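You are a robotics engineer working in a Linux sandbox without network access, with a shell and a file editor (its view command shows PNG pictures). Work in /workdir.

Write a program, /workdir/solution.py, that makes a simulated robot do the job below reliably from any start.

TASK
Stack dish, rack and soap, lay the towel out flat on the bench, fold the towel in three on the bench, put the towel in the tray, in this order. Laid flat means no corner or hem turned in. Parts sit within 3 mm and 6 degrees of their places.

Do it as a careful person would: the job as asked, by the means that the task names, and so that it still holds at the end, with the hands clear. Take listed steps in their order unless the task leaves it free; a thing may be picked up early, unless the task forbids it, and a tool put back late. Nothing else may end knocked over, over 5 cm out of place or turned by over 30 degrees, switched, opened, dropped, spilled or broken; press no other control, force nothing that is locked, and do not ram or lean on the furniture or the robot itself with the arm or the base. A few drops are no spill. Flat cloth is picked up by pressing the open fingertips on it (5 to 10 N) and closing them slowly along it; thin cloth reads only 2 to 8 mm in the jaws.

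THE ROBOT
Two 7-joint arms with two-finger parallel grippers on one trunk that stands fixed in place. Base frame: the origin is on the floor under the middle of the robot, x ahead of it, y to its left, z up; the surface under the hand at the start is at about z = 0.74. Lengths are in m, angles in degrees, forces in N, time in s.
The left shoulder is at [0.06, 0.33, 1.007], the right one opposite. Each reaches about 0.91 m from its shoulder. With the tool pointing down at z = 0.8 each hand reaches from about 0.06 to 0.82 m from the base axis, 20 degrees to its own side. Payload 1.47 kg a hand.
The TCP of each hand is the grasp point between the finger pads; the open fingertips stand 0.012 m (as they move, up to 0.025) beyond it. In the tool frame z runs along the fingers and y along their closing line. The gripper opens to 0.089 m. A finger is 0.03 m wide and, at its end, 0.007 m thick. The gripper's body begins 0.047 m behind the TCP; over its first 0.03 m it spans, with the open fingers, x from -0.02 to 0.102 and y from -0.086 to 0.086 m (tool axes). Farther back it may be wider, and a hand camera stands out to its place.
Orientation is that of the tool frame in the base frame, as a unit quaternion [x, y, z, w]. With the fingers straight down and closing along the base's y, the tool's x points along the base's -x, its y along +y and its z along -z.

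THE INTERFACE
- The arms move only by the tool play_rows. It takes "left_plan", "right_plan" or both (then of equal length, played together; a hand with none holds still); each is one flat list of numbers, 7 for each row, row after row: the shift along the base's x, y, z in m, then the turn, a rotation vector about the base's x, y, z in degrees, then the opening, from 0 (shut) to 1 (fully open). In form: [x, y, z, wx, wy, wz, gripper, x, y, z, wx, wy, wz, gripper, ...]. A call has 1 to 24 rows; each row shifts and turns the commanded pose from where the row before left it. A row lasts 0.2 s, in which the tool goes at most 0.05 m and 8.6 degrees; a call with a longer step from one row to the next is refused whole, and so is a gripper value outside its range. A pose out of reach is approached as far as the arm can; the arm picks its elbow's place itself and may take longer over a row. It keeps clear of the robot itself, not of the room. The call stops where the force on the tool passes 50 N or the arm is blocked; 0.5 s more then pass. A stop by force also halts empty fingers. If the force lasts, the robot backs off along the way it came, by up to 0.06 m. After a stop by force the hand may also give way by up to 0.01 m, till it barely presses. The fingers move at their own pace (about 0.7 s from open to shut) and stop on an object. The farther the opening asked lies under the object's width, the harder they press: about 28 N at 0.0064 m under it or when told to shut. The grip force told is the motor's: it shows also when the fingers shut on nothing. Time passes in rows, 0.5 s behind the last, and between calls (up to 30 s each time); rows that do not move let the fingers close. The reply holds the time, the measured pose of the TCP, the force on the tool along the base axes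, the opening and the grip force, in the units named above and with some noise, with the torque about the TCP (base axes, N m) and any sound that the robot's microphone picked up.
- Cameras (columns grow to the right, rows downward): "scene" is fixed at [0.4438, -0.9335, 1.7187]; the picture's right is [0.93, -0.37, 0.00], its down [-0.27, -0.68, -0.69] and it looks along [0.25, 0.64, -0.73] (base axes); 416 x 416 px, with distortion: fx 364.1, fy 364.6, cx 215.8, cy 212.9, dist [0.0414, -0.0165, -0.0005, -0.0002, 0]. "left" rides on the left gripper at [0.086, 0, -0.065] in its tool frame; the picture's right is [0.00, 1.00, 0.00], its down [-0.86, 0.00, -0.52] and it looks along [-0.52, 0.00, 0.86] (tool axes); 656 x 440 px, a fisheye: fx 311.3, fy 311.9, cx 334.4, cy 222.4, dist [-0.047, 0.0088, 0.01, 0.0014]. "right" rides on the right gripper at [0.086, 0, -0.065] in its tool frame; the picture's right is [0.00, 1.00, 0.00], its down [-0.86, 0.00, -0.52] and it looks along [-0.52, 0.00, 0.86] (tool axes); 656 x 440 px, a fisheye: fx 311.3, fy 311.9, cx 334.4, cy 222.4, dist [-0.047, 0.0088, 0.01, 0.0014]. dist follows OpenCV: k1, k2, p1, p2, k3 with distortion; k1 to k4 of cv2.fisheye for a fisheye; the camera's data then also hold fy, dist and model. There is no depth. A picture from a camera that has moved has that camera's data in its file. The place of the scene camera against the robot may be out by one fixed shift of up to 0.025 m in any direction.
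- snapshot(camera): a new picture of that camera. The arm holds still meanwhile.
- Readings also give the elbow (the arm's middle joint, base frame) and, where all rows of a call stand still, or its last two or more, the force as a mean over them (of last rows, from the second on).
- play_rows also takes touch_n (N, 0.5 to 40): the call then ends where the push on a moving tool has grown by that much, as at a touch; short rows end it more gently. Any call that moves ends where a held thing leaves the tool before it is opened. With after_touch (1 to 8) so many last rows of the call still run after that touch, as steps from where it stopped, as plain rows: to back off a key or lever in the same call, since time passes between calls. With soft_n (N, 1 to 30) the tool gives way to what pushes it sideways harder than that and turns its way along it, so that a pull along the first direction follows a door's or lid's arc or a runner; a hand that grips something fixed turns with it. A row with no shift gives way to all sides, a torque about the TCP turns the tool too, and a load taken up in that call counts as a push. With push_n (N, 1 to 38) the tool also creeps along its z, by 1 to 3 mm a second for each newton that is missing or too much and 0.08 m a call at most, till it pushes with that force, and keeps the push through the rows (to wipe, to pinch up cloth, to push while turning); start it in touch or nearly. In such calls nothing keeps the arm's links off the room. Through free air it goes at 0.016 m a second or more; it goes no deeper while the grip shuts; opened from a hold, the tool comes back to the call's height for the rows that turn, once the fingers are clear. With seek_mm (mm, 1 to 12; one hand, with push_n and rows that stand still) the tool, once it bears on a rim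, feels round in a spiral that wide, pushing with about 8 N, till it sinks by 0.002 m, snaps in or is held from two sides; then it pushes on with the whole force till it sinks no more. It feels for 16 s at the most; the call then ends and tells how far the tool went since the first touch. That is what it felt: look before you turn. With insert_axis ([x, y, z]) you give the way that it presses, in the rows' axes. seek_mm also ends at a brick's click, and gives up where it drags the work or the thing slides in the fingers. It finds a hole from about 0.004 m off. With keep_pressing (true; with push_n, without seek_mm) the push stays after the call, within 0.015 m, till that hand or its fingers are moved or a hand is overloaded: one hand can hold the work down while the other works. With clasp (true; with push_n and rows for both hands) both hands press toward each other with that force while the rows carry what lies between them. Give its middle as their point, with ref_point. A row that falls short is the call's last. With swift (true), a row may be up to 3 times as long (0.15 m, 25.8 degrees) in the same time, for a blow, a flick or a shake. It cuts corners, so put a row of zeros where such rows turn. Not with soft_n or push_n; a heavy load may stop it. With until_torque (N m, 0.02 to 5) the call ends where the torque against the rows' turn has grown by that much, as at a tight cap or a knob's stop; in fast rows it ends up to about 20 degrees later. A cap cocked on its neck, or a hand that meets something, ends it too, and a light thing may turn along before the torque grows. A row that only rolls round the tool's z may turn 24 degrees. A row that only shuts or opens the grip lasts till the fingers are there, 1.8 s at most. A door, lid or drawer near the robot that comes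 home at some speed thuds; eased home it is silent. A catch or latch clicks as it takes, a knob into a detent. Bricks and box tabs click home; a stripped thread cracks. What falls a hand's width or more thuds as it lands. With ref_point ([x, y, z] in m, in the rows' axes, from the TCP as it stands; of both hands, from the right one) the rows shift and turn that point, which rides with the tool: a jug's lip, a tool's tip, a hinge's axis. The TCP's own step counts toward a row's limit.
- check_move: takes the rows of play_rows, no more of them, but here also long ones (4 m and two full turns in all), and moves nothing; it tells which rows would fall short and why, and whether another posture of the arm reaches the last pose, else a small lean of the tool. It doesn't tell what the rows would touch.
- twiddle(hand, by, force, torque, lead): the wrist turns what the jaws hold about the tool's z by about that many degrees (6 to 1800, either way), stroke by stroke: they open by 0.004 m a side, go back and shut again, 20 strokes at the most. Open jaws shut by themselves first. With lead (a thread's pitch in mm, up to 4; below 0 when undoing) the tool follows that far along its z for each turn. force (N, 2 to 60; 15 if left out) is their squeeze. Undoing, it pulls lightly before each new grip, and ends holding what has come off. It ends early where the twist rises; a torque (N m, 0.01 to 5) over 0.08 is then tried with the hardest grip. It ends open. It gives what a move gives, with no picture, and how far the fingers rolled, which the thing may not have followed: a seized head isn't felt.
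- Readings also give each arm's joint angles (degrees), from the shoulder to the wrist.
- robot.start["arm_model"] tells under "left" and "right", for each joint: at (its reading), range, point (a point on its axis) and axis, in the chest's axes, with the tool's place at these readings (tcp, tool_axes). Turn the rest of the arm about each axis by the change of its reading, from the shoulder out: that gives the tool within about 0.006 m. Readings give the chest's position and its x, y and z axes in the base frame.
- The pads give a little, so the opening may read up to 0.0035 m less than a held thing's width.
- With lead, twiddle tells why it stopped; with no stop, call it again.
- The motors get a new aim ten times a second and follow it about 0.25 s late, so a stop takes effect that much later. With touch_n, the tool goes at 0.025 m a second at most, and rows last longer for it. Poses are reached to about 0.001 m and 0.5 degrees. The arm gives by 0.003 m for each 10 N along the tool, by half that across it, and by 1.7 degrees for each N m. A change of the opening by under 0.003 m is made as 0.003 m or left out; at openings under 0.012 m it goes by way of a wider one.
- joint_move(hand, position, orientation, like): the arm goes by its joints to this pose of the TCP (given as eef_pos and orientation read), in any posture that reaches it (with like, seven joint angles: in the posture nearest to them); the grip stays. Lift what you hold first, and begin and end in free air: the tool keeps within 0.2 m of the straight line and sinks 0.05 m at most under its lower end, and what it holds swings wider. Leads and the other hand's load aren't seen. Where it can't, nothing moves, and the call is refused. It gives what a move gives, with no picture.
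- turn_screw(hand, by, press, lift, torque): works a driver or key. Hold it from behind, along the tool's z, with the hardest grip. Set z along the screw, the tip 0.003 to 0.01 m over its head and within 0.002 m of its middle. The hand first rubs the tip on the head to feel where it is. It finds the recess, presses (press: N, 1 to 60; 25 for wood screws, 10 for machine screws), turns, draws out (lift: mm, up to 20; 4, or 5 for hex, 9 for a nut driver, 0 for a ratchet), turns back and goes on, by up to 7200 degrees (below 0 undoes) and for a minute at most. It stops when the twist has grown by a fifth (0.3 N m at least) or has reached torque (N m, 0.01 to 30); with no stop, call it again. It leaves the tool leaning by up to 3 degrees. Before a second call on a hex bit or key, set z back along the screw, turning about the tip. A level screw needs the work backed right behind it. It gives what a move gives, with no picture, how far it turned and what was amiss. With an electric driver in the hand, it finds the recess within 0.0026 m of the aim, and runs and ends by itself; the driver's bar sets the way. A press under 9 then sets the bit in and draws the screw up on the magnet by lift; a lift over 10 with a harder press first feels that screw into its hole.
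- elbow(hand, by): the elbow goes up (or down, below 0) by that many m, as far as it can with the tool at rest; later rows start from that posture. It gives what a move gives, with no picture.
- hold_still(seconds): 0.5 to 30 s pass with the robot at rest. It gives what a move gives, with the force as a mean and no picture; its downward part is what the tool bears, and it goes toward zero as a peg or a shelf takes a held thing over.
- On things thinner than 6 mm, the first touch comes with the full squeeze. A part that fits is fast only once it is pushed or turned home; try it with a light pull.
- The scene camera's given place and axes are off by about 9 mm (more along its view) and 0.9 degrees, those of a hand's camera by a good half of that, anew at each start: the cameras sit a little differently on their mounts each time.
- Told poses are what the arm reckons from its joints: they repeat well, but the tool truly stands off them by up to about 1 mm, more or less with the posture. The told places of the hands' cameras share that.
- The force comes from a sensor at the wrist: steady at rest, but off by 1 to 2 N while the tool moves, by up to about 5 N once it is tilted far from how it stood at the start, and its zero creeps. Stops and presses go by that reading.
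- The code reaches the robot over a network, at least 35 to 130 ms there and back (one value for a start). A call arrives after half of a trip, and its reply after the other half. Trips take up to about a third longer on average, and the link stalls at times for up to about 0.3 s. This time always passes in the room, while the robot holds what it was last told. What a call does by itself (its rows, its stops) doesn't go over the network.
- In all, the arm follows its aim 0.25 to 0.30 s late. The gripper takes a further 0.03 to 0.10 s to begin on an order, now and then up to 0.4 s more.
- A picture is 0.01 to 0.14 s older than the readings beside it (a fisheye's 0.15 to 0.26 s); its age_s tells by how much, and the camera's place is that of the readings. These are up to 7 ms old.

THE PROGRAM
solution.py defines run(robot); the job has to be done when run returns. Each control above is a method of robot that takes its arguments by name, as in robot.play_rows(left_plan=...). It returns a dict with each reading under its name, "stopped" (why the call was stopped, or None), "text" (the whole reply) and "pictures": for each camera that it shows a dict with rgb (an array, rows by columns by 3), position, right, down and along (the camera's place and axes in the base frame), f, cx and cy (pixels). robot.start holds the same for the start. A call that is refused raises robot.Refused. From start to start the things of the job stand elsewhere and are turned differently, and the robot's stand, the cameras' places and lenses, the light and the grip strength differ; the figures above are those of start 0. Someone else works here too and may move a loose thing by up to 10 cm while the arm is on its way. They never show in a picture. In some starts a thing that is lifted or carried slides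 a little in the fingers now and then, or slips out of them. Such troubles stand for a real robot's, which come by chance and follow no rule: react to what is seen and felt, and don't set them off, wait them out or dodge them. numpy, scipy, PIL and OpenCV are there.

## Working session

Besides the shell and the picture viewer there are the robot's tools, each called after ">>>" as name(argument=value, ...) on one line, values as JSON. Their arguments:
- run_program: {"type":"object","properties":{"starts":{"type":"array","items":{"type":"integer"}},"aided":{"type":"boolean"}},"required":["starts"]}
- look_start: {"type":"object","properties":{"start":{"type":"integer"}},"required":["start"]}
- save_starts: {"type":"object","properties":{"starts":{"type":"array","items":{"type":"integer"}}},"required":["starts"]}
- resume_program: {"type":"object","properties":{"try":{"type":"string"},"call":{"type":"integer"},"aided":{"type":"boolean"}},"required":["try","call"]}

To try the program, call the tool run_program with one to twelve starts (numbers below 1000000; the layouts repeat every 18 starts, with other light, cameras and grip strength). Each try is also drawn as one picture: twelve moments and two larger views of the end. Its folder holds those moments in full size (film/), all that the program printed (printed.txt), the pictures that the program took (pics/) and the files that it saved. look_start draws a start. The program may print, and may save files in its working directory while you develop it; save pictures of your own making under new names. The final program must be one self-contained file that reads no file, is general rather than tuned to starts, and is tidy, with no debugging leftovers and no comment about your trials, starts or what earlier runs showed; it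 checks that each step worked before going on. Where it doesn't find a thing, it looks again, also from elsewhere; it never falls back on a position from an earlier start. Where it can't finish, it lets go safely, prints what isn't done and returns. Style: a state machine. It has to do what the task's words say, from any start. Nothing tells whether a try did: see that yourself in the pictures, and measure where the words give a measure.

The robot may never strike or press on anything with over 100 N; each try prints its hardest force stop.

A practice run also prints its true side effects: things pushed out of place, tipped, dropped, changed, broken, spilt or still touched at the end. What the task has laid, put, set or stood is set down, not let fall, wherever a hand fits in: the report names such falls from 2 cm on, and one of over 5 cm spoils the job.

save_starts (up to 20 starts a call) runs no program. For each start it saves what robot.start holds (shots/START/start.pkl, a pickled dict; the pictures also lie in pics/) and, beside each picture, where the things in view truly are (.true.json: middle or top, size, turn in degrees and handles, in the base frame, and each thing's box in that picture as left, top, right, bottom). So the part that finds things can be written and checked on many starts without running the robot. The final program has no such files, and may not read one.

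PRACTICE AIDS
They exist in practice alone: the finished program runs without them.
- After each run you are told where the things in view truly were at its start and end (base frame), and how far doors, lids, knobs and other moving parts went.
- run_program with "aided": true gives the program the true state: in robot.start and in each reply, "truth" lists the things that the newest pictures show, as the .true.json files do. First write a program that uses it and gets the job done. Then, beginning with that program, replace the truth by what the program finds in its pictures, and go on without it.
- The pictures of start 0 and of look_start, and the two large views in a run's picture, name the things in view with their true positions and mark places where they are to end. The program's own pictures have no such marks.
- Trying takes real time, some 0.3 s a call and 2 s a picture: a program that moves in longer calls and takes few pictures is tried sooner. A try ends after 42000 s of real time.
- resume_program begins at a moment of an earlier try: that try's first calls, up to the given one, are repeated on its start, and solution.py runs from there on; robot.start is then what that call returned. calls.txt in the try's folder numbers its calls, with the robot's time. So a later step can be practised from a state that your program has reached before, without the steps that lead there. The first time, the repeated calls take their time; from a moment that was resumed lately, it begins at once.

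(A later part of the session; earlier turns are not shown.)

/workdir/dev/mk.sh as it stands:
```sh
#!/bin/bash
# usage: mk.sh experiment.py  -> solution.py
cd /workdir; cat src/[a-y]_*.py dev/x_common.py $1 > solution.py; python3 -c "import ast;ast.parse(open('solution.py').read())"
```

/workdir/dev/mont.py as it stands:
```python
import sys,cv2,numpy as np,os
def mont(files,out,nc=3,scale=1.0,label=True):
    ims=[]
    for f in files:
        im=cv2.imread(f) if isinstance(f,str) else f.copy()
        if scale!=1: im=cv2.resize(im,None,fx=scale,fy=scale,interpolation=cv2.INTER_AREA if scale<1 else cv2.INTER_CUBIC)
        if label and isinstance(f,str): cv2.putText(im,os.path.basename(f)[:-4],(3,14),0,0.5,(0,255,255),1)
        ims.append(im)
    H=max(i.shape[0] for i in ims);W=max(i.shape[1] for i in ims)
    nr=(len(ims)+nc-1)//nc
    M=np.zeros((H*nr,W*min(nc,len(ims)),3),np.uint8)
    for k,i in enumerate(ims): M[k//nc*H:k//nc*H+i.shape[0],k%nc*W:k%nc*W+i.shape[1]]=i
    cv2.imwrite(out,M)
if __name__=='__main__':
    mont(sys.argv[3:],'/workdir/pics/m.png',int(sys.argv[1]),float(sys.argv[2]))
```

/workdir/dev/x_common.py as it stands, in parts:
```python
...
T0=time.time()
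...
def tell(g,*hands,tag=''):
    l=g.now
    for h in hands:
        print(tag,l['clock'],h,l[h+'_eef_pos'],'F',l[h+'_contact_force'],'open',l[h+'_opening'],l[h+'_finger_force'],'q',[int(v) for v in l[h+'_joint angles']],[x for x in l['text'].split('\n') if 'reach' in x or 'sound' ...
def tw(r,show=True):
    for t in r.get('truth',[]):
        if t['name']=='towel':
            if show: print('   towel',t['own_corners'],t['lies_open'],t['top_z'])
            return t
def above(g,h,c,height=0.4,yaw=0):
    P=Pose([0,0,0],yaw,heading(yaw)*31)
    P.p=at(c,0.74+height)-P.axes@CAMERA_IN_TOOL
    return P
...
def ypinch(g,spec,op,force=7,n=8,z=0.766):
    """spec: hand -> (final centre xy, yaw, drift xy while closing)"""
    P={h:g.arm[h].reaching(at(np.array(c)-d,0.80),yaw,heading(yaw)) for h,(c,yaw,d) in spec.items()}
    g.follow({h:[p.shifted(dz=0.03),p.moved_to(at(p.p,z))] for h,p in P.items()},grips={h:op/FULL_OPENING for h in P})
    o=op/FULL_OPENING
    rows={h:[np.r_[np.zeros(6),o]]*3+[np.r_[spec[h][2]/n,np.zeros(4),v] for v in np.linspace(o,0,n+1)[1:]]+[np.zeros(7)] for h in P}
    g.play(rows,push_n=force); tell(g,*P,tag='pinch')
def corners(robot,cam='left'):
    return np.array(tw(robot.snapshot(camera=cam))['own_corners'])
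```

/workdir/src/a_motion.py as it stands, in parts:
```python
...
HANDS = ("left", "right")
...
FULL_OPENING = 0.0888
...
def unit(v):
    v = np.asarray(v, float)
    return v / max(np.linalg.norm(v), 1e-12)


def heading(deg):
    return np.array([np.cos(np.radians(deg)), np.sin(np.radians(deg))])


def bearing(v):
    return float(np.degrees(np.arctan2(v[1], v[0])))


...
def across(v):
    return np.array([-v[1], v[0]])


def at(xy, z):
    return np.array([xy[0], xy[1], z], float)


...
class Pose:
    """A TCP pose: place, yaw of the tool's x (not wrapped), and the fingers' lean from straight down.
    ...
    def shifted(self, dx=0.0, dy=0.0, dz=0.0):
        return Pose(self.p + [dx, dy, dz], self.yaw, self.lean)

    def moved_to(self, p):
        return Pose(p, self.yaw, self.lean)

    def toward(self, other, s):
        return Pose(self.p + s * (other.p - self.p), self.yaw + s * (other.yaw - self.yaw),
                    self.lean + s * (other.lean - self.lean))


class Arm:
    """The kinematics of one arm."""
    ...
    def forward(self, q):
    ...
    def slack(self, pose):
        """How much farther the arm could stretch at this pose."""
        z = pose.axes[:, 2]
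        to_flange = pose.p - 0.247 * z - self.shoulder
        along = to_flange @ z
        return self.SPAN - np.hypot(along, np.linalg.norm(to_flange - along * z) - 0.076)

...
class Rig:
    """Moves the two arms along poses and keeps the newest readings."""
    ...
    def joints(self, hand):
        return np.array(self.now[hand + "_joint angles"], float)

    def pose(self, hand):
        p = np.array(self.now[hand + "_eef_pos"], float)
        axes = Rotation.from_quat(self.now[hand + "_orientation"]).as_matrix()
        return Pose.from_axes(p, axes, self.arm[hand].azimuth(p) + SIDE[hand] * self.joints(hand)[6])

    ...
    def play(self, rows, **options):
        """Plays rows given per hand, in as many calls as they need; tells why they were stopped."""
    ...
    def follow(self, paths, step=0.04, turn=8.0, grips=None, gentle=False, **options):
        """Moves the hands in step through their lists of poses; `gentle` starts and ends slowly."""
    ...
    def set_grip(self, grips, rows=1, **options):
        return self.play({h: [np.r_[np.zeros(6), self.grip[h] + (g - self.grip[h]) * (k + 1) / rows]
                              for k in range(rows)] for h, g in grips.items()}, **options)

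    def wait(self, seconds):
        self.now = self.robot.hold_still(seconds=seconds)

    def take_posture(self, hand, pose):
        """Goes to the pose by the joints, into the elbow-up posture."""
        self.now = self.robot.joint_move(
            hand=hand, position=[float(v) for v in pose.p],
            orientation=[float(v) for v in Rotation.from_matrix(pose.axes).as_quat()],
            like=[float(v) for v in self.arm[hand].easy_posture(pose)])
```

```bash
cd /workdir; tail -25 runs/008_start0/calls.txt | tr '\n' ';'; python3 dev/mont.py 4 0.75 $(ls runs/008_start0/pics/*.png | tail -n 10)
```

```text
79 139.4 s play_rows;80 142.4 s play_rows;81 142.5 s snapshot;82 142.6 s snapshot;83 145.2 s play_rows;84 145.4 s snapshot;85 147.3 s play_rows;86 147.5 s snapshot;87 148.5 s play_rows;88 149.9 s play_rows;89 152.5 s play_rows;90 152.6 s snapshot;91 156.8 s play_rows;92 159.8 s play_rows;93 159.9 s snapshot;94 160.0 s snapshot;95 162.6 s play_rows;96 162.7 s snapshot;97 164.4 s play_rows;98 164.5 s snapshot;99 165.7 s play_rows;100 167.2 s play_rows;101 170.8 s play_rows;102 170.9 s snapshot;103 172.0 s hold_still;
```

View /workdir/pics/m.png

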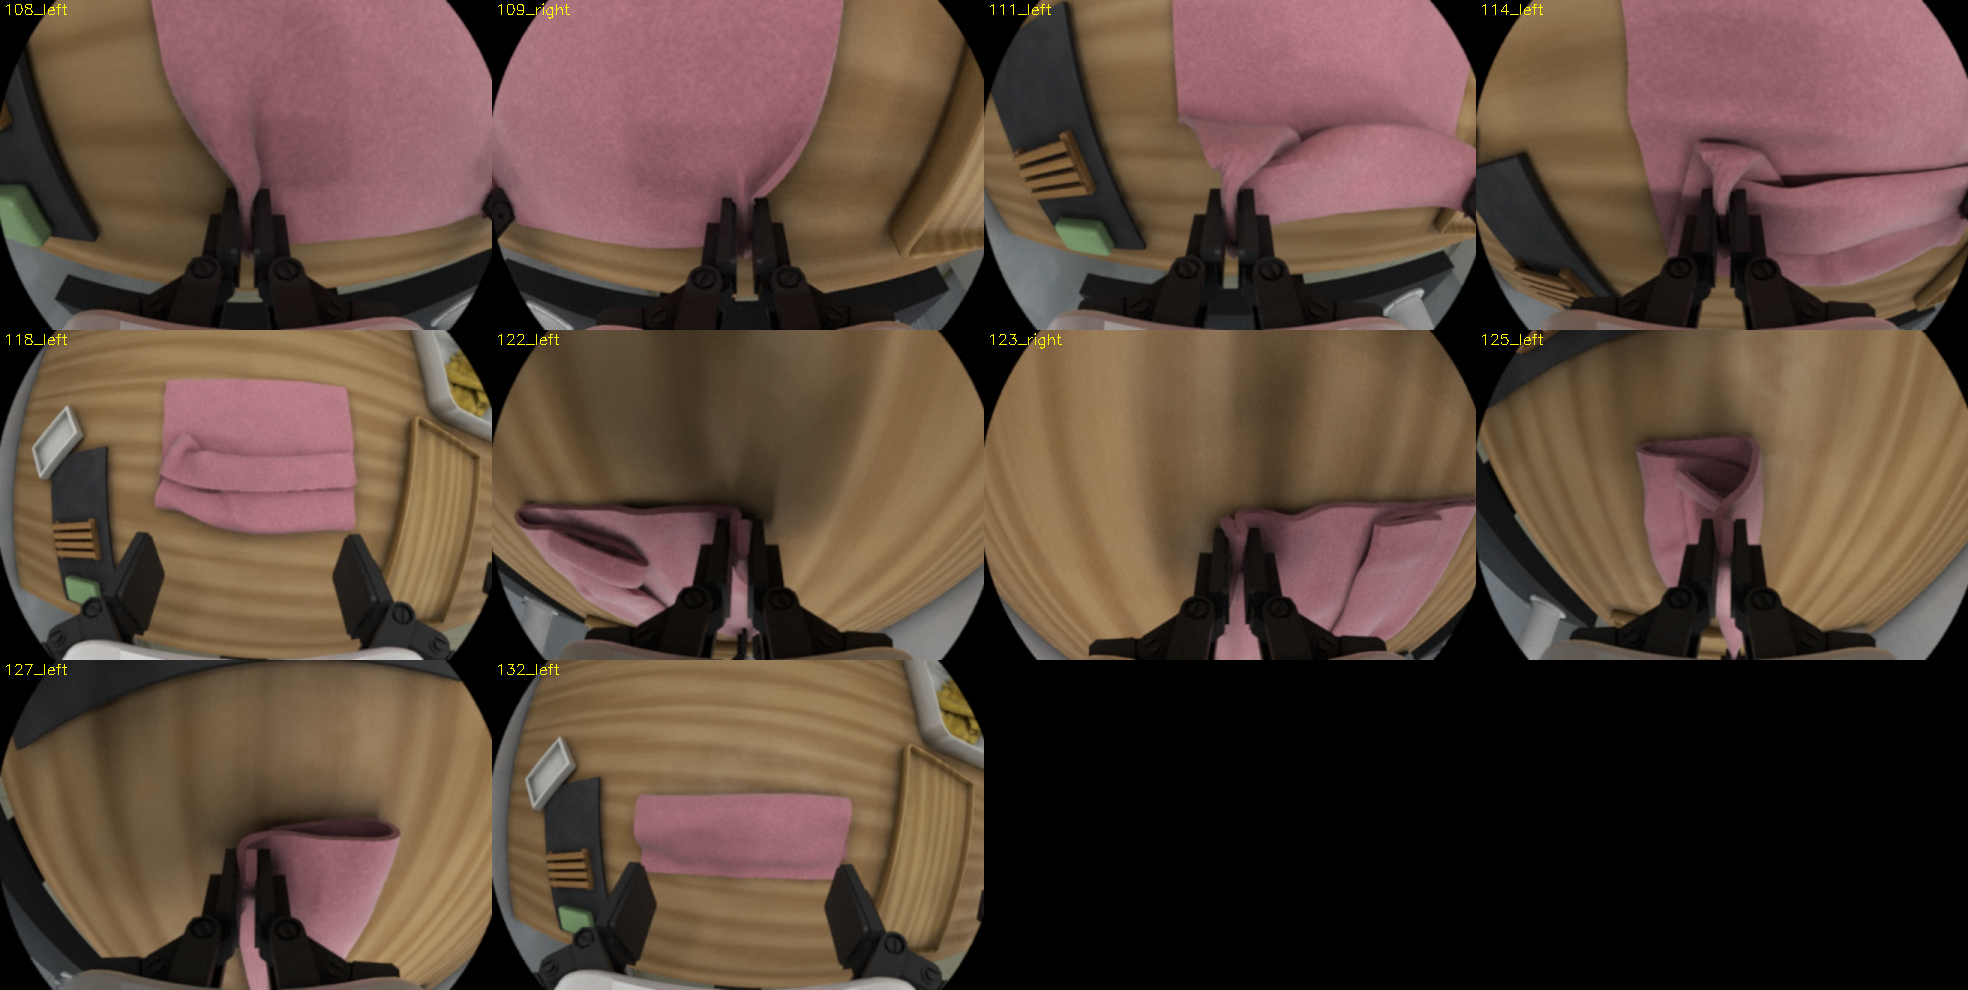

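```bash
cd /workdir
cat > dev/e3.py <<'EOF'
def fold(g,robot,spec,travel,op,zend,peak=0.085):
    H=list(spec)
    ypinch(g,spec,op)
    r=np.linalg.norm(travel)/2; u=unit(travel)
    paths={}
    for h in H:
        p=g.pose(h); c=p.p[:2]
        paths[h]=[Pose(at(c+u*r*s,0.768+zz),p.yaw) for s,zz in ((0.1,0.025),(0.55,peak*.82),(1.0,peak),(1.5,peak*.82),(1.9,zend+0.02),(2.0,zend))]
    g.follow(paths,step=0.025); tell(g,*H); tw(robot.snapshot(camera=H[0]))
    g.set_grip({h:0.35 for h in H})
    g.follow({h:g.pose(h).shifted(dz=0.06) for h in H},step=0.02)
    g.follow({'right':Pose([0.5,-0.3,0.95]),'left':above(g,'left',[0.58,-0.02],0.33)},grips={h:1 for h in HANDS})
    return corners(robot)
def run(robot):
    g=Rig(robot)
    C=np.array([[0.759, -0.165, 0.744], [0.753, 0.114, 0.763], [0.385, 0.135, 0.743], [0.37, -0.163, 0.744]])[:,:2]
    v=unit(C[2]-C[3]); u=-across(v); yaw=bearing(u)
    op=0.05
    spec={'left':((C[2]+C[3])/2+0.045*u,yaw-90,u*op/2)}
    C=fold(g,robot,spec,u*0.185,op,0.008)[:,:2]
    spec={'left':(C[1]-0.045*u-0.02*v,yaw+90,-u*op/2),'right':(C[0]-0.045*u+0.02*v,yaw-90,-u*op/2)}
    C=fold(g,robot,spec,-u*0.18,op,0.018)
    g.wait(0.5); tell(g,*HANDS)
EOF
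dev/mk.sh dev/e3.py
```

```text
(no output)
```

>>> resume_program(try="007_start0", call=78, aided=true)

```text
start 0: the program ran to its end; ended at 171 s after 17 calls; force stops 0; side effects: none; picture: runs/009_start0/film.png
truly, at the start (base frame, m): white soap dish middle [0.648, 0.344, 0.762], turned 146.0 degrees; slatted soap rack middle [0.499, 0.274, 0.762], turned -81.0 degrees; green soap middle [0.407, 0.263, 0.765], turned -87.0 degrees; towel middle [0.526, 0.056, 0.764], its own corners [[0.499, -0.046, 0.743], [0.585, 0.03, 0.743], [0.617, 0.137, 0.743], [0.449, 0.002, 0.772]], 21% lying open; bench top [0.699, -0.065, 0.74], turned -94.0 degrees; tray inside top [0.519, -0.361, 0.745], turned -104.0 degrees; small black work board middle [0.511, 0.275, 0.746], turned -83.0 degrees; tray middle [0.519, -0.361, 0.754], turned -104.0 degrees
truly, at the end (base frame, m): white soap dish middle [0.676, 0.35, 0.759], turned 130.0 degrees; slatted soap rack middle [0.501, 0.28, 0.762], turned -84.0 degrees; green soap middle [0.408, 0.274, 0.765], turned -90.0 degrees; towel middle [0.554, -0.02, 0.753], its own corners [[0.504, -0.156, 0.767], [0.493, 0.125, 0.743], [0.484, 0.036, 0.745], [0.495, -0.066, 0.761]], 32% lying open; bench top [0.699, -0.065, 0.74], turned -94.0 degrees; tray inside top [0.519, -0.361, 0.745], turned -104.0 degrees; tray middle [0.519, -0.361, 0.754], turned -104.0 degrees; small black work board middle [0.512, 0.281, 0.746], turned -86.0 degrees; yellow t-shirt middle [0.839, -0.526, 0.778], its own corners (two of the hem, then the upper outer ends) [[0.922, -0.524, 0.745], [0.85, -0.531, 0.745], [0.802, -0.421, 0.745], [0.892, -0.604, 0.745]], the middle of its top edge [0.756, -0.496,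 0.747], 20% lying open; white washing tub middle [0.843, -0.516, 0.775], turned 86.0 degrees
pinch 143.4 left [0.422, -0.0184, 0.768] F [-2.1, -0.3, 6.9] open 0.0073 10.7 q [-102, -29, 146, 120, 26, 37, -68] [] 18
 146.3 left [0.6075, -0.0266, 0.7748] F [0.1, 0.7, 3.2] open 0.0065 9.2 q [-125, -53, 148, 76, 29, 58, -74] [] 31
   towel [[0.759, -0.165, 0.744], [0.755, 0.115, 0.762], [0.498, 0.037, 0.756], [0.496, -0.067, 0.767]] 0.61 0.778
   towel [[0.757, -0.163, 0.744], [0.756, 0.114, 0.76], [0.49, 0.039, 0.754], [0.496, -0.067, 0.762]] 0.62 0.778
pinch 160.4 left [0.7127, 0.0957, 0.7683] F [2.4, -0.3, 6.8] open 0.0073 6.3 q [-136, -70, 125, 59, 61, 72, 81] [] 76
pinch 160.4 right [0.715, -0.1402, 0.7674] F [0.9, 0.4, 5.9] open 0.0049 27.6 q [11, 56, 7, 65, -6, 58, 112] [] 76
 163.1 left [0.5309, 0.1047, 0.7822] F [0.9, -0.6, 1.5] open 0.0073 7.7 q [-96, -51, 113, 112, 57, 58, 75] [] 93
 163.1 right [0.5332, -0.1315, 0.7821] F [0.3, 0.5, 1.3] open 0.0043 28.1 q [14, 24, 8, 118, -5, 37, 119] [] 93
   towel [[0.534, -0.154, 0.757], [0.533, 0.119, 0.78], [0.483, 0.035, 0.748], [0.495, -0.066, 0.761]] 0.3 0.786
   towel [[0.504, -0.156, 0.767], [0.493, 0.125, 0.743], [0.484, 0.036, 0.745], [0.495, -0.066, 0.761]] 0.32 0.776
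 170.9 left [0.5396, -0.0207, 0.9693] F [0.2, -0.4, -0.1] open 0.0888 0.0 q [-67, -38, 99, 113, 30, 36, 21] [] 112
 170.9 right [0.4999, -0.3013, 0.9489] F [-0.2, 0.2, 0.1] open 0.0888 0.1 q [-1, -4, 4, 124, 0, 59, 3] [] 112
```

```bash
cd /workdir
python3 - <<'EOF'
s=open('/workdir/dev/e3.py').read()
s=s.replace("spec={'left':((C[2]+C[3])/2+0.045*u,yaw-90,u*op/2)}","spec={'left':(C[2]+0.045*u-0.025*v,yaw+90,u*op/2),'right':(C[3]+0.045*u+0.025*v,yaw-90,u*op/2)}")
s=s.replace("-0.02*v","-0.025*v").replace("+0.02*v","+0.025*v").replace("-u*0.18,op,0.018","-u*0.17,op,0.016")
s+='''
    print(C)
    mid=(C[0]+C[1])/2+0.06*np.r_[u,0]
    end=C[0][:2]+0.06*u
    # end pinch, closing along v, rolled so that the outer finger is lower
    op=0.07
    P=Pose(at(end+0.024*v,0.80),yaw,v*12)
    g.follow({'left':Pose([0.5,0.25,1.0]),'right':[P.shifted(dz=0.05),P.moved_to(at(P.p,0.772))]},grips={'right':op/FULL_OPENING})
    o=op/FULL_OPENING; n=8
    g.play({'right':[np.r_[np.zeros(6),o]]*3+[np.r_[v*0.015/n,np.zeros(4),x] for x in np.linspace(o,0,n+1)[1:]]+[np.zeros(7)]},push_n=8); tell(g,'right')
    robot.snapshot(camera='right')
    p=g.pose('right')
    g.follow({'right':Pose(at(p.p[:2]+0.02*v,0.86),yaw)},step=0.025); tell(g,'right'); robot.snapshot(camera='right')
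    g.follow({'right':Pose(at(p.p[:2]+0.1*v,1.07),yaw),'left':Pose([0.5,0.22,0.98],-80,heading(-80)*45)},step=0.025); tell(g,'right'); tw(robot.snapshot(camera='left'))
    # lay in the tray: tip at far end, drag toward the robot
    t=np.array([0.519,-0.361]); a=heading(-14)
    g.follow({'right':[Pose(at(t+0.17*a,1.07),-14-90),Pose(at(t+0.14*a,1.01),-14-90),Pose(at(t-0.08*a,0.82),-14-90),Pose(at(t-0.115*a,0.78),-14-90)]},step=0.025,gentle=True); tell(g,'right')
    tw(robot.snapshot(camera='scene'))
    g.set_grip({'right':0.6})
    g.follow({'right':[g.pose('right').shifted(dz=0.08),above(g,'right',t,0.33)]},grips={'right':1})
    tw(robot.snapshot(camera='right'))
'''
open('/workdir/dev/e4.py','w').write(s)
EOF
dev/mk.sh dev/e4.py
```

```text
(no output)
```

>>> resume_program(try="007_start0", call=78, aided=true)

```text
start 0: the program crashed; ended at 174 s after 17 calls; force stops 0; side effects: none; picture: runs/010_start0/film.png
truly, at the start (base frame, m): white soap dish middle [0.648, 0.344, 0.762], turned 146.0 degrees; slatted soap rack middle [0.499, 0.274, 0.762], turned -81.0 degrees; green soap middle [0.407, 0.263, 0.765], turned -87.0 degrees; towel middle [0.526, 0.056, 0.764], its own corners [[0.499, -0.046, 0.743], [0.585, 0.03, 0.743], [0.617, 0.137, 0.743], [0.449, 0.002, 0.772]], 21% lying open; bench top [0.699, -0.065, 0.74], turned -94.0 degrees; tray inside top [0.519, -0.361, 0.745], turned -104.0 degrees; small black work board middle [0.511, 0.275, 0.746], turned -83.0 degrees; tray middle [0.519, -0.361, 0.754], turned -104.0 degrees
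truly, at the end (base frame, m): white soap dish middle [0.676, 0.35, 0.759], turned 130.0 degrees; slatted soap rack middle [0.501, 0.28, 0.762], turned -84.0 degrees; green soap middle [0.408, 0.274, 0.765], turned -90.0 degrees; towel middle [0.572, -0.021, 0.752], its own corners [[0.513, -0.152, 0.766], [0.509, 0.132, 0.751], [0.614, 0.126, 0.761], [0.601, -0.168, 0.769]], 31% lying open; bench top [0.699, -0.065, 0.74], turned -94.0 degrees; tray inside top [0.519, -0.361, 0.745], turned -104.0 degrees; tray middle [0.519, -0.361, 0.754], turned -104.0 degrees; small black work board middle [0.512, 0.281, 0.746], turned -86.0 degrees; yellow t-shirt middle [0.839, -0.526, 0.778], its own corners (two of the hem, then the upper outer ends) [[0.922, -0.524, 0.745], [0.85, -0.531, 0.745], [0.802, -0.421, 0.745], [0.892, -0.604, 0.745]], the middle of its top edge [0.756, -0.496, 0.747], 20% lying open; white washing tub middle [0.843, -0.516, 0.775], turned 86.0 degrees
 47, 64, 82] [] 93
pinch 162.6 right [0.7172, -0.1378, 0.7675] F [1.8, 0.0, 5.8] open 0.0065 9.2 q [0, 60, 29, 63, -29, 61, 122] [] 93
 165.4 left [0.5446, 0.1051, 0.7799] F [0.7, -0.9, 1.5] open 0.0051 28.2 q [-113, -37, 134, 111, 37, 47, 87] [] 111
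 165.4 right [0.5457, -0.1286, 0.7802] F [-0.9, 0.2, 1.8] open 0.0049 28.5 q [-10, 31, 35, 113, -27, 43, 133] [] 111
   towel [[0.547, -0.154, 0.755], [0.549, 0.131, 0.768], [0.599, 0.129, 0.76], [0.596, -0.169, 0.764]] 0.29 0.783
   towel [[0.513, -0.152, 0.766], [0.509, 0.132, 0.751], [0.614, 0.126, 0.761], [0.601, -0.168, 0.769]] 0.31 0.774
 173.8 left [0.5395, -0.0193, 0.971] F [0.3, -0.4, 0.0] open 0.0888 0.0 q [-84, -16, 121, 115, -11, 32, 50] [] 139
 173.8 right [0.5004, -0.2992, 0.9496] F [-0.4, 0.3, -0.1] open 0.0888 0.0 q [-45, -6, 47, 124, 5, 59, 0] [] 139
[[ 0.513 -0.152  0.766]
 [ 0.509  0.132  0.751]
 [ 0.614  0.126  0.761]
 [ 0.601 -0.168  0.769]]
Traceback (most recent call last):
  File "solution.py", line 283, in run
    g.follow({'left':Pose([0.5,0.25,1.0]),'right':[P.shifted(dz=0.05),P.moved_to(at(P.p,0.772))]},grips={'right':op/FULL_OPENING})
    ~~~~~~~~^^^^^^^^^^^^^^^^^^^^^^^^^^^^^^^^^^^^^^^^^^^^^^^^^^^^^^^^^^^^^^^^^^^^^^^^^^^^^^^^^^^^^^^^^^^^^^^^^^^^^^^^^^^^^^^^^^^^^^
  File "solution.py", line 191, in follow
    legs = np.max([[max(np.linalg.norm(b.p - a.p) / step,
ValueError: setting an array element with a sequence. The requested array has an inhomogeneous shape after 1 dimensions. The detected shape was (2,) + inhomogeneous part.
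```

```bash
cd /workdir; tail -3 runs/010_start0/calls.txt; python3 - <<'EOF'
s=open('/workdir/src/a_motion.py').read()
s=s.replace('''        legs = np.max(''','''        longest = max(len(path) for path in paths.values())
        paths = {h: path + path[-1:] * (longest - len(path)) for h, path in paths.items()}
        legs = np.max(''')
open('/workdir/src/a_motion.py','w').write(s)
s=open('/workdir/dev/e4.py').read()
s='''def run(robot):
    g=Rig(robot)
    C=np.array([[0.513, -0.152, 0.766], [0.509, 0.132, 0.751], [0.614, 0.126, 0.761], [0.601, -0.168, 0.769]])
    v=np.array([0.03,1.0]); u=-across(v); yaw=bearing(u)
    end=np.array([0.572,-0.168])
'''+s[s.index("    # end pinch"):]
open('/workdir/dev/e5.py','w').write(s)
EOF
dev/mk.sh dev/e5.py
```

```text
93 172.6 s play_rows
94 172.7 s snapshot
95 173.8 s hold_still
```

>>> resume_program(try="010_start0", call=95, aided=true)

```text
start 0: the program ran to its end; ended at 200 s after 13 calls; force stops 0; side effects: none; picture: runs/011_start0/film.png
truly, at the start (base frame, m): white soap dish middle [0.648, 0.344, 0.762], turned 146.0 degrees; slatted soap rack middle [0.499, 0.274, 0.762], turned -81.0 degrees; green soap middle [0.407, 0.263, 0.765], turned -87.0 degrees; towel middle [0.526, 0.056, 0.764], its own corners [[0.499, -0.046, 0.743], [0.585, 0.03, 0.743], [0.617, 0.137, 0.743], [0.449, 0.002, 0.772]], 21% lying open; bench top [0.699, -0.065, 0.74], turned -94.0 degrees; tray inside top [0.519, -0.361, 0.745], turned -104.0 degrees; small black work board middle [0.511, 0.275, 0.746], turned -83.0 degrees; tray middle [0.519, -0.361, 0.754], turned -104.0 degrees
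truly, at the end (base frame, m): white soap dish middle [0.676, 0.35, 0.759], turned 130.0 degrees; slatted soap rack middle [0.501, 0.28, 0.762], turned -84.0 degrees; green soap middle [0.408, 0.274, 0.765], turned -90.0 degrees; towel middle [0.504, -0.363, 0.755], its own corners [[0.382, -0.269, 0.767], [0.661, -0.348, 0.762], [0.63, -0.449, 0.771], [0.355, -0.358, 0.767]], 32% lying open; bench top [0.699, -0.065, 0.74], turned -94.0 degrees; tray inside top [0.519, -0.361, 0.745], turned -104.0 degrees; tray middle [0.519, -0.361, 0.754], turned -104.0 degrees; small black work board middle [0.512, 0.281, 0.746], turned -86.0 degrees; yellow t-shirt middle [0.839, -0.526, 0.778], its own corners (two of the hem, then the upper outer ends) [[0.922, -0.524, 0.745], [0.85, -0.531, 0.745], [0.802, -0.421, 0.745], [0.892, -0.604, 0.745]], the middle of its top edge [0.756, -0.496, 0.747], 20% lying open; white washing tub middle [0.843, -0.516, 0.775], turned 86.0 degrees
 179.4 right [0.575, -0.1266, 0.7707] F [-2.0, -1.1, 9.6] open 0.0132 27.5 q [-19, 38, 40, 112, -20, 35, 31] [] 143
 181.1 right [0.5731, -0.1069, 0.8557] F [-0.2, 0.5, -0.6] open 0.0116 23.8 q [-9, 29, 38, 103, -21, 54, 39] [] 154
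 184.6 right [0.5746, -0.0802, 0.9271] F [-0.1, 0.6, -0.3] open 0.0116 24.2 q [-6, 26, 39, 94, -18, 65, 39] ['stopped in row 7 (left hand): the arm was blocked (forearm on something outside); the commanded pose is now the measured one'] 177
   towel [[0.518, -0.092, 0.939], [0.514, 0.051, 0.75], [0.618, 0.054, 0.759], [0.605, -0.094, 0.943]] 0.17 0.946
 193.3 right [0.4086, -0.333, 0.7822] F [1.0, -0.2, 3.7] open 0.0108 22.2 q [-18, 0, 18, 154, 0, 26, 103] [] 230
   towel [[0.418, -0.278, 0.804], [0.66, -0.348, 0.763], [0.629, -0.447, 0.772], [0.386, -0.352, 0.795]] 0.29 0.804
   towel [[0.382, -0.269, 0.767], [0.661, -0.348, 0.762], [0.63, -0.449, 0.771], [0.355, -0.358, 0.767]] 0.32 0.779
```

```bash
cd /workdir; python3 dev/mont.py 4 0.75 $(ls runs/010_start0/pics/*.png | tail -n 3|sed -n '1p;3p') $(ls runs/011_start0/pics/*.png | tail -n 5)
```

```text
(no output)
```

View /workdir/pics/m.png

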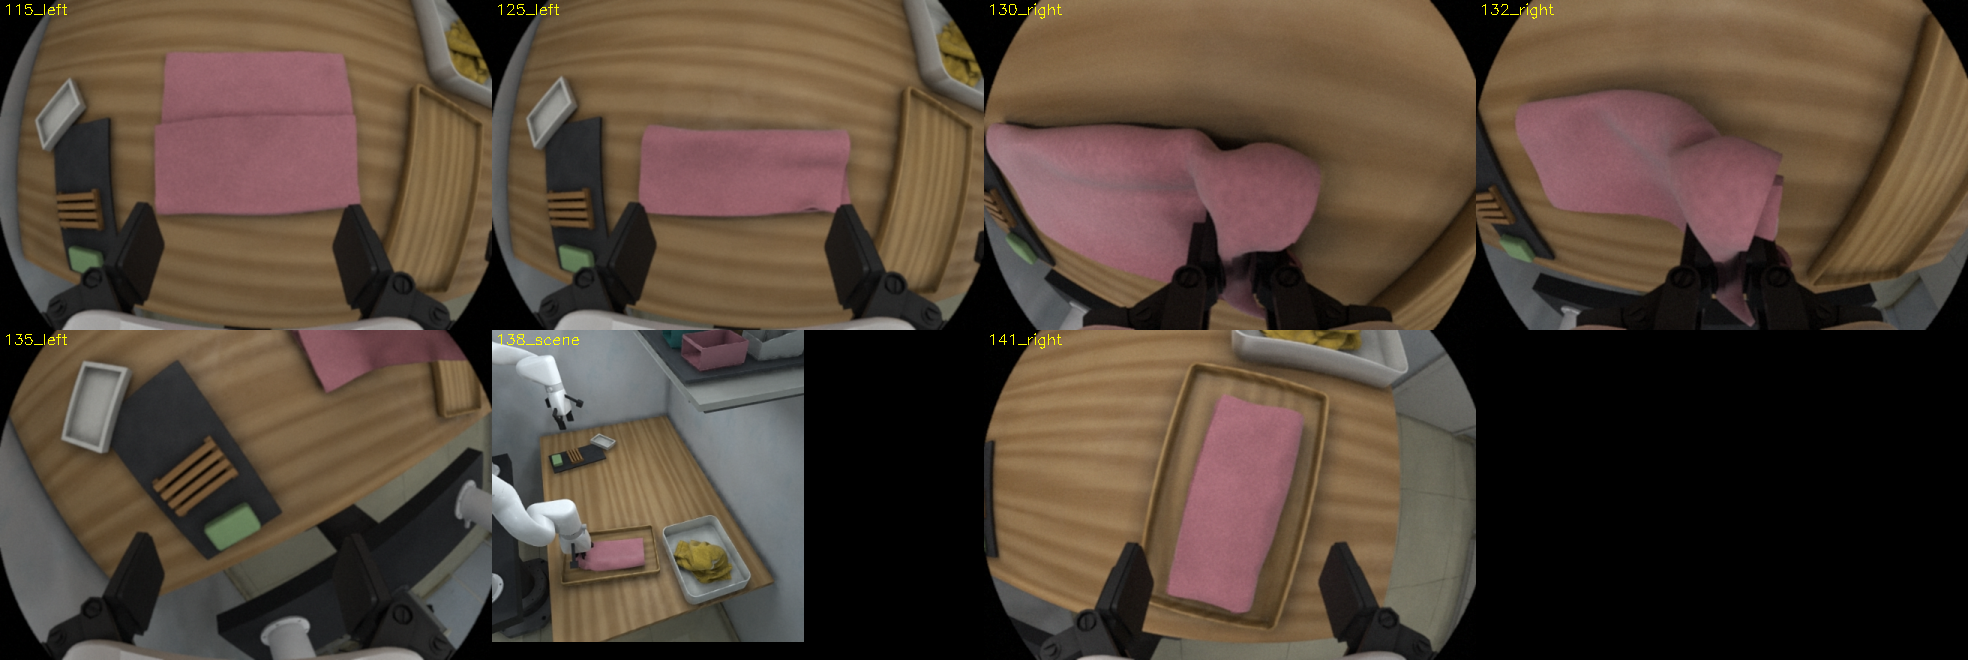

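```bash
cd /workdir
cat > dev/k2.py <<'EOF'
exec(open('/workdir/src/a_motion.py').read())
import pickle
np.set_printoptions(precision=3,suppress=True,linewidth=150)
d=pickle.load(open(f'/workdir/shots/0/start.pkl','rb'))
A=Arm(d['arm_model']['left'],np.array(d['chest position']),d['chest axes'])
print(A.forward(np.array([22.8,-56.5,-38.8,155.3,40.8,45.6,-77.1]))[2])
EOF
python3 dev/k2.py; ls runs/011_start0/film; cat runs/011_start0/pics/135_left.json; python3 dev/mont.py 3 1.0 shots/12/pics/000_scene.png shots/5/pics/000_scene.png runs/011_start0/film/11*
```

```text
[[ 0.06   0.33   1.007]
 [ 0.06   0.33   1.007]
 [-0.165  0.425  1.169]
 [-0.132  0.446  1.203]
 [ 0.219  0.444  1.188]
 [ 0.219  0.444  1.188]
 [ 0.334  0.414  1.155]]
00_135s.png
01_144s.png
02_144s.png
03_152s.png
04_163s.png
05_163s.png
06_173s.png
07_173s.png
08_185s.png
09_193s.png
10_193s.png
11_200s.png
{"position": [0.5737, 0.211, 1.0729], "right": [-0.4775, -0.8612, 0.1744], "down": [-0.7802, 0.5068, 0.3666], "along": [-0.4041, 0.039, -0.9139], "f": 311.3, "cx": 334.4, "cy": 222.4, "fy": 311.9, "dist": [-0.047, 0.0088, 0.01, 0.0014], "model": "fisheye", "age_s": 0.192}
```

View /workdir/pics/m.png

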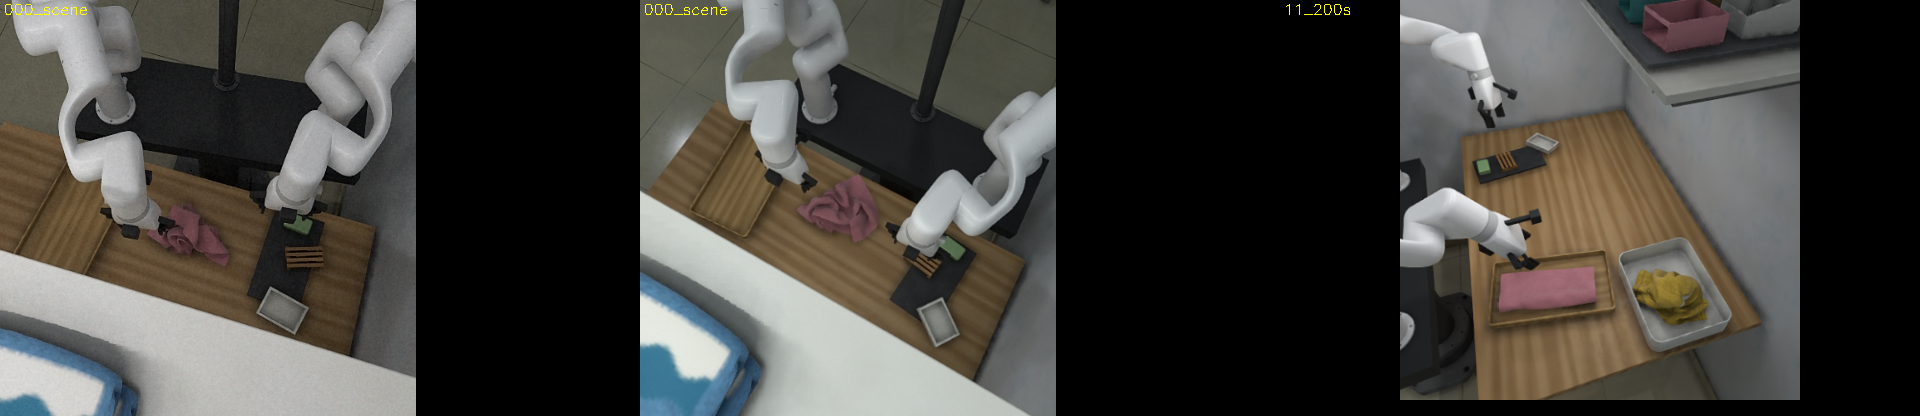

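```bash
cd /workdir; tail -13 runs/011_start0/calls.txt | tr '\n' ';'; cat > dev/e6.py <<'EOF'
def run(robot):
    g=Rig(robot)
    print(robot.start['text'])
    print(g.arm['left'].forward(g.joints('left'))[2:])
    print(robot.check_move(left_plan=[0,-0.1,0,0,0,0,1,0.1,0,0,0,0,0,1])['text'])
    print(robot.check_move(left_plan=[0.6,0,0,0,0,0,1])['text'])
    print([a for a in dir(robot) if not a.startswith('_')])
EOF
dev/mk.sh dev/e6.py
```

```text
96 176.4 s play_rows;97 179.4 s play_rows;98 179.5 s snapshot;99 181.1 s play_rows;100 181.2 s snapshot;101 184.6 s play_rows;102 184.9 s snapshot;103 189.3 s play_rows;104 193.3 s play_rows;105 193.4 s snapshot;106 195.4 s play_rows;107 199.8 s play_rows;108 199.9 s snapshot;
```

>>> resume_program(try="011_start0", call=101)

```text
start 0: the program ran to its end; ended at 185 s after 2 calls; force stops 0; side effects: guest towel is still touched; picture: runs/012_start0/film.png
truly, at the start (base frame, m): white soap dish middle [0.648, 0.344, 0.762], turned 146.0 degrees; slatted soap rack middle [0.499, 0.274, 0.762], turned -81.0 degrees; green soap middle [0.407, 0.263, 0.765], turned -87.0 degrees; towel middle [0.526, 0.056, 0.764], its own corners [[0.499, -0.046, 0.743], [0.585, 0.03, 0.743], [0.617, 0.137, 0.743], [0.449, 0.002, 0.772]], 21% lying open; bench top [0.699, -0.065, 0.74], turned -94.0 degrees; tray inside top [0.519, -0.361, 0.745], turned -104.0 degrees; small black work board middle [0.511, 0.275, 0.746], turned -83.0 degrees; tray middle [0.519, -0.361, 0.754], turned -104.0 degrees
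truly, at the end (base frame, m): white soap dish middle [0.676, 0.35, 0.759], turned 130.0 degrees; slatted soap rack middle [0.501, 0.28, 0.762], turned -84.0 degrees; green soap middle [0.408, 0.274, 0.765], turned -90.0 degrees; towel middle [0.578, -0.044, 0.82], its own corners [[0.518, -0.092, 0.939], [0.514, 0.051, 0.75], [0.618, 0.054, 0.759], [0.605, -0.094, 0.943]], 17% lying open; bench top [0.699, -0.065, 0.74], turned -94.0 degrees; tray inside top [0.519, -0.361, 0.745], turned -104.0 degrees; small black work board middle [0.512, 0.281, 0.746], turned -86.0 degrees; tray middle [0.519, -0.361, 0.754], turned -104.0 degrees
clock: 184.6
left_eef_pos: [0.5017, 0.2356, 0.9954]
left_orientation: [0.963, -0.241, 0.057, 0.105]
left_contact_force: [0.1, -0.3, 0.1]
left_wrist_torque: [0.04, 0.02, 0.0]
left_opening: 0.0888
left_finger_force: 0.1
left_joint angles: [-93.4, 30.4, 110.4, 122.7, -19.1, 62.3, -2.1]
left_elbow: [0.101, 0.4649, 1.2691]
right_eef_pos: [0.5748, -0.08, 0.9271]
right_orientation: [1.0, -0.016, -0.002, 0.001]
right_contact_force: [-0.1, 0.6, -0.3]
right_wrist_torque: [-0.02, -0.01, 0.03]
right_opening: 0.0116
right_finger_force: 23.9
right_joint angles: [-6.7, 26.6, 39.6, 94.8, -18.3, 65.5, 39.5]
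right_elbow: [0.2299, -0.3159, 1.2512]
left joints allow a turn about the tool's z of: [200.0, -200.0]
right joints allow a turn about the tool's z of: [140.0, -240.0]
the left forearm leant on something, up to 143 N
chest position: [-0.0001, -0.0001, 1.0071]
chest axes: [[1.0, 0.0, 0.0001], [0.0, 1.0, 0.0], [-0.0001, 0.0, 1.0]]
hardest press of base, trunk or arm so far: 138 N
stops so far: 2
stopped in row 7 (left hand): the arm was blocked (forearm on something outside); the commanded pose is now the measured one
(array([[0.0599, 0.3299, 1.0071],
       [0.0599, 0.3299, 1.0071],
       [0.0511, 0.478 , 1.2598],
       [0.1012, 0.4652, 1.2691],
       [0.4195, 0.3239, 1.2239],
       [0.4195, 0.3239, 1.2239],
       [0.493 , 0.2698, 1.1412]]), array([[ 0.0001,  0.    , -1.    ],
       [-0.9982, -0.0592, -0.0001],
       [ 0.0301, -0.5052, -0.8625],
       [ 0.3   ,  0.8276, -0.4743],
       [-0.8186,  0.4787,  0.3175],
       [ 0.4438,  0.878 , -0.1795],
       [-0.0575,  0.2279,  0.972 ]]))
every row is in reach
left hand would fall short: row 1 (row 1: the arm is stretched; short by 0.344 m and 0.0 degrees; no clear posture reaches the last pose from here)
['Refused', 'start']
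```

```bash
cd /workdir
cat > dev/e7.py <<'EOF'
def run(robot):
    g=Rig(robot); log=[]
    rng=np.random.default_rng(1)
    h='right'
    g.take_posture(h,Pose([0.45,-0.3,1.05]))
    def rec(tag): log.append((tag,h,{k:v for k,v in g.now.items() if k!='pictures'}))
    rec('jm')
    for i in range(3):
        g.set_grip({h:1},rows=8); rec('still')
    for i in range(50):
        if i%10==0 and i:
            g.take_posture(h,Pose([0.5,-0.2,1.0])); rec('jm')
        while True:
            p=np.array([rng.uniform(0.3,0.68),rng.uniform(-0.35,0.0),rng.uniform(0.9,1.22)])
            P=Pose(p,rng.uniform(-90,60),rng.uniform(-1,1,2)*[20,12]+[15,0])
            if g.arm[h].slack(P)>0.02: break
        a=g.pose(h)
        n=3 if i%2 else 1
        for k in range(n):
            g.follow({h:a.toward(P,(k+1)/n)}); rec('move')
    pickle.dump((log,{k:v for k,v in robot.start.items() if k!='pictures'}),open('log.pkl','wb')); print(time.time()-T0)
EOF
dev/mk.sh dev/e7.py
```

```text
(no output)
```

>>> run_program(starts=[0,1,10], aided=true)

```text
start 0: the program ran to its end; ended at 203 s after 108 calls; force stops 0; side effects: none; picture: runs/013_start0/film.png
truly, at the start (base frame, m): white soap dish middle [0.648, 0.344, 0.762], turned 146.0 degrees; slatted soap rack middle [0.499, 0.274, 0.762], turned -81.0 degrees; green soap middle [0.407, 0.263, 0.765], turned -87.0 degrees; towel middle [0.526, 0.056, 0.764], its own corners [[0.499, -0.046, 0.743], [0.585, 0.03, 0.743], [0.617, 0.137, 0.743], [0.449, 0.002, 0.772]], 21% lying open; bench top [0.699, -0.065, 0.74], turned -94.0 degrees; tray inside top [0.519, -0.361, 0.745], turned -104.0 degrees; small black work board middle [0.511, 0.275, 0.746], turned -83.0 degrees; tray middle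 [0.519, -0.361, 0.754], turned -104.0 degrees
truly, at the end (base frame, m): white soap dish middle [0.648, 0.344, 0.762], turned 146.0 degrees; slatted soap rack middle [0.499, 0.274, 0.762], turned -81.0 degrees; green soap middle [0.407, 0.263, 0.765], turned -87.0 degrees; towel middle [0.526, 0.056, 0.764], its own corners [[0.499, -0.046, 0.743], [0.585, 0.03, 0.743], [0.617, 0.137, 0.743], [0.449, 0.002, 0.772]], 21% lying open; bench top [0.699, -0.065, 0.74], turned -94.0 degrees; tray inside top [0.519, -0.361, 0.745], turned -104.0 degrees; small black work board middle [0.511, 0.275, 0.746], turned -83.0 degrees; tray middle [0.519, -0.361, 0.754], turned -104.0 degrees
193.4629316329956

start 1: the program ran to its end; ended at 197 s after 108 calls; force stops 0; side effects: none; picture: runs/013_start1/film.png
truly, at the start (base frame, m): white soap dish middle [0.473, 0.37, 0.763], turned -91.0 degrees; slatted soap rack middle [0.371, 0.372, 0.762], turned -89.0 degrees; green soap middle [0.273, 0.317, 0.765], turned -173.0 degrees; towel middle [0.47, 0.044, 0.764], its own corners [[0.491, -0.057, 0.743], [0.532, 0.046, 0.743], [0.497, 0.182, 0.743], [0.455, -0.027, 0.8]], 22% lying open; bench top [0.637, 0.022, 0.74], turned -87.0 degrees; tray inside top [0.487, -0.32, 0.745], turned -95.0 degrees; small black work board middle [0.383, 0.371, 0.746], turned -91.0 degrees; tray middle [0.487, -0.32, 0.754], turned -95.0 degrees
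truly, at the end (base frame, m): white soap dish middle [0.473, 0.37, 0.763], turned -91.0 degrees; slatted soap rack middle [0.371, 0.372, 0.762], turned -89.0 degrees; green soap middle [0.273, 0.317, 0.765], turned -173.0 degrees; towel middle [0.47, 0.044, 0.764], its own corners [[0.491, -0.057, 0.743], [0.532, 0.046, 0.743], [0.497, 0.182, 0.743], [0.455, -0.027, 0.8]], 22% lying open; bench top [0.637, 0.022, 0.74], turned -87.0 degrees; tray inside top [0.487, -0.32, 0.745], turned -95.0 degrees; small black work board middle [0.383, 0.371, 0.746], turned -91.0 degrees; tray middle [0.487, -0.32, 0.754], turned -95.0 degrees
249.9667706489563

start 10: the program ran to its end; ended at 207 s after 108 calls; force stops 0; side effects: none; picture: runs/013_start10/film.png
truly, at the start (base frame, m): white soap dish middle [0.57, 0.351, 0.763], turned 54.0 degrees; slatted soap rack middle [0.437, 0.317, 0.762], turned -93.0 degrees; green soap middle [0.344, 0.324, 0.765], turned -99.0 degrees; towel middle [0.488, 0.053, 0.768], its own corners [[0.48, -0.036, 0.743], [0.553, 0.04, 0.744], [0.564, 0.17, 0.743], [0.463, -0.019, 0.793]], 20% lying open; bench top [0.689, -0.054, 0.74], turned -87.0 degrees; tray inside top [0.523, -0.447, 0.745], turned -95.0 degrees; small black work board middle [0.449, 0.316, 0.746], turned -95.0 degrees
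truly, at the end (base frame, m): white soap dish middle [0.57, 0.351, 0.763], turned 54.0 degrees; slatted soap rack middle [0.437, 0.317, 0.762], turned -93.0 degrees; green soap middle [0.344, 0.324, 0.765], turned -99.0 degrees; towel middle [0.488, 0.053, 0.768], its own corners [[0.48, -0.036, 0.743], [0.553, 0.04, 0.744], [0.564, 0.17, 0.743], [0.463, -0.019, 0.793]], 20% lying open; bench top [0.689, -0.054, 0.74], turned -87.0 degrees; tray inside top [0.523, -0.447, 0.745], turned -95.0 degrees; small black work board middle [0.449, 0.316, 0.746], turned -95.0 degrees
200.0803632736206
```

```bash
ls /workdir/runs
```

```text
002_start0
003_start0
004_start0
005_start0
006_start0
007_start0
008_start0
009_start0
010_start0
011_start0
012_start0
013_start0
013_start1
013_start10
```

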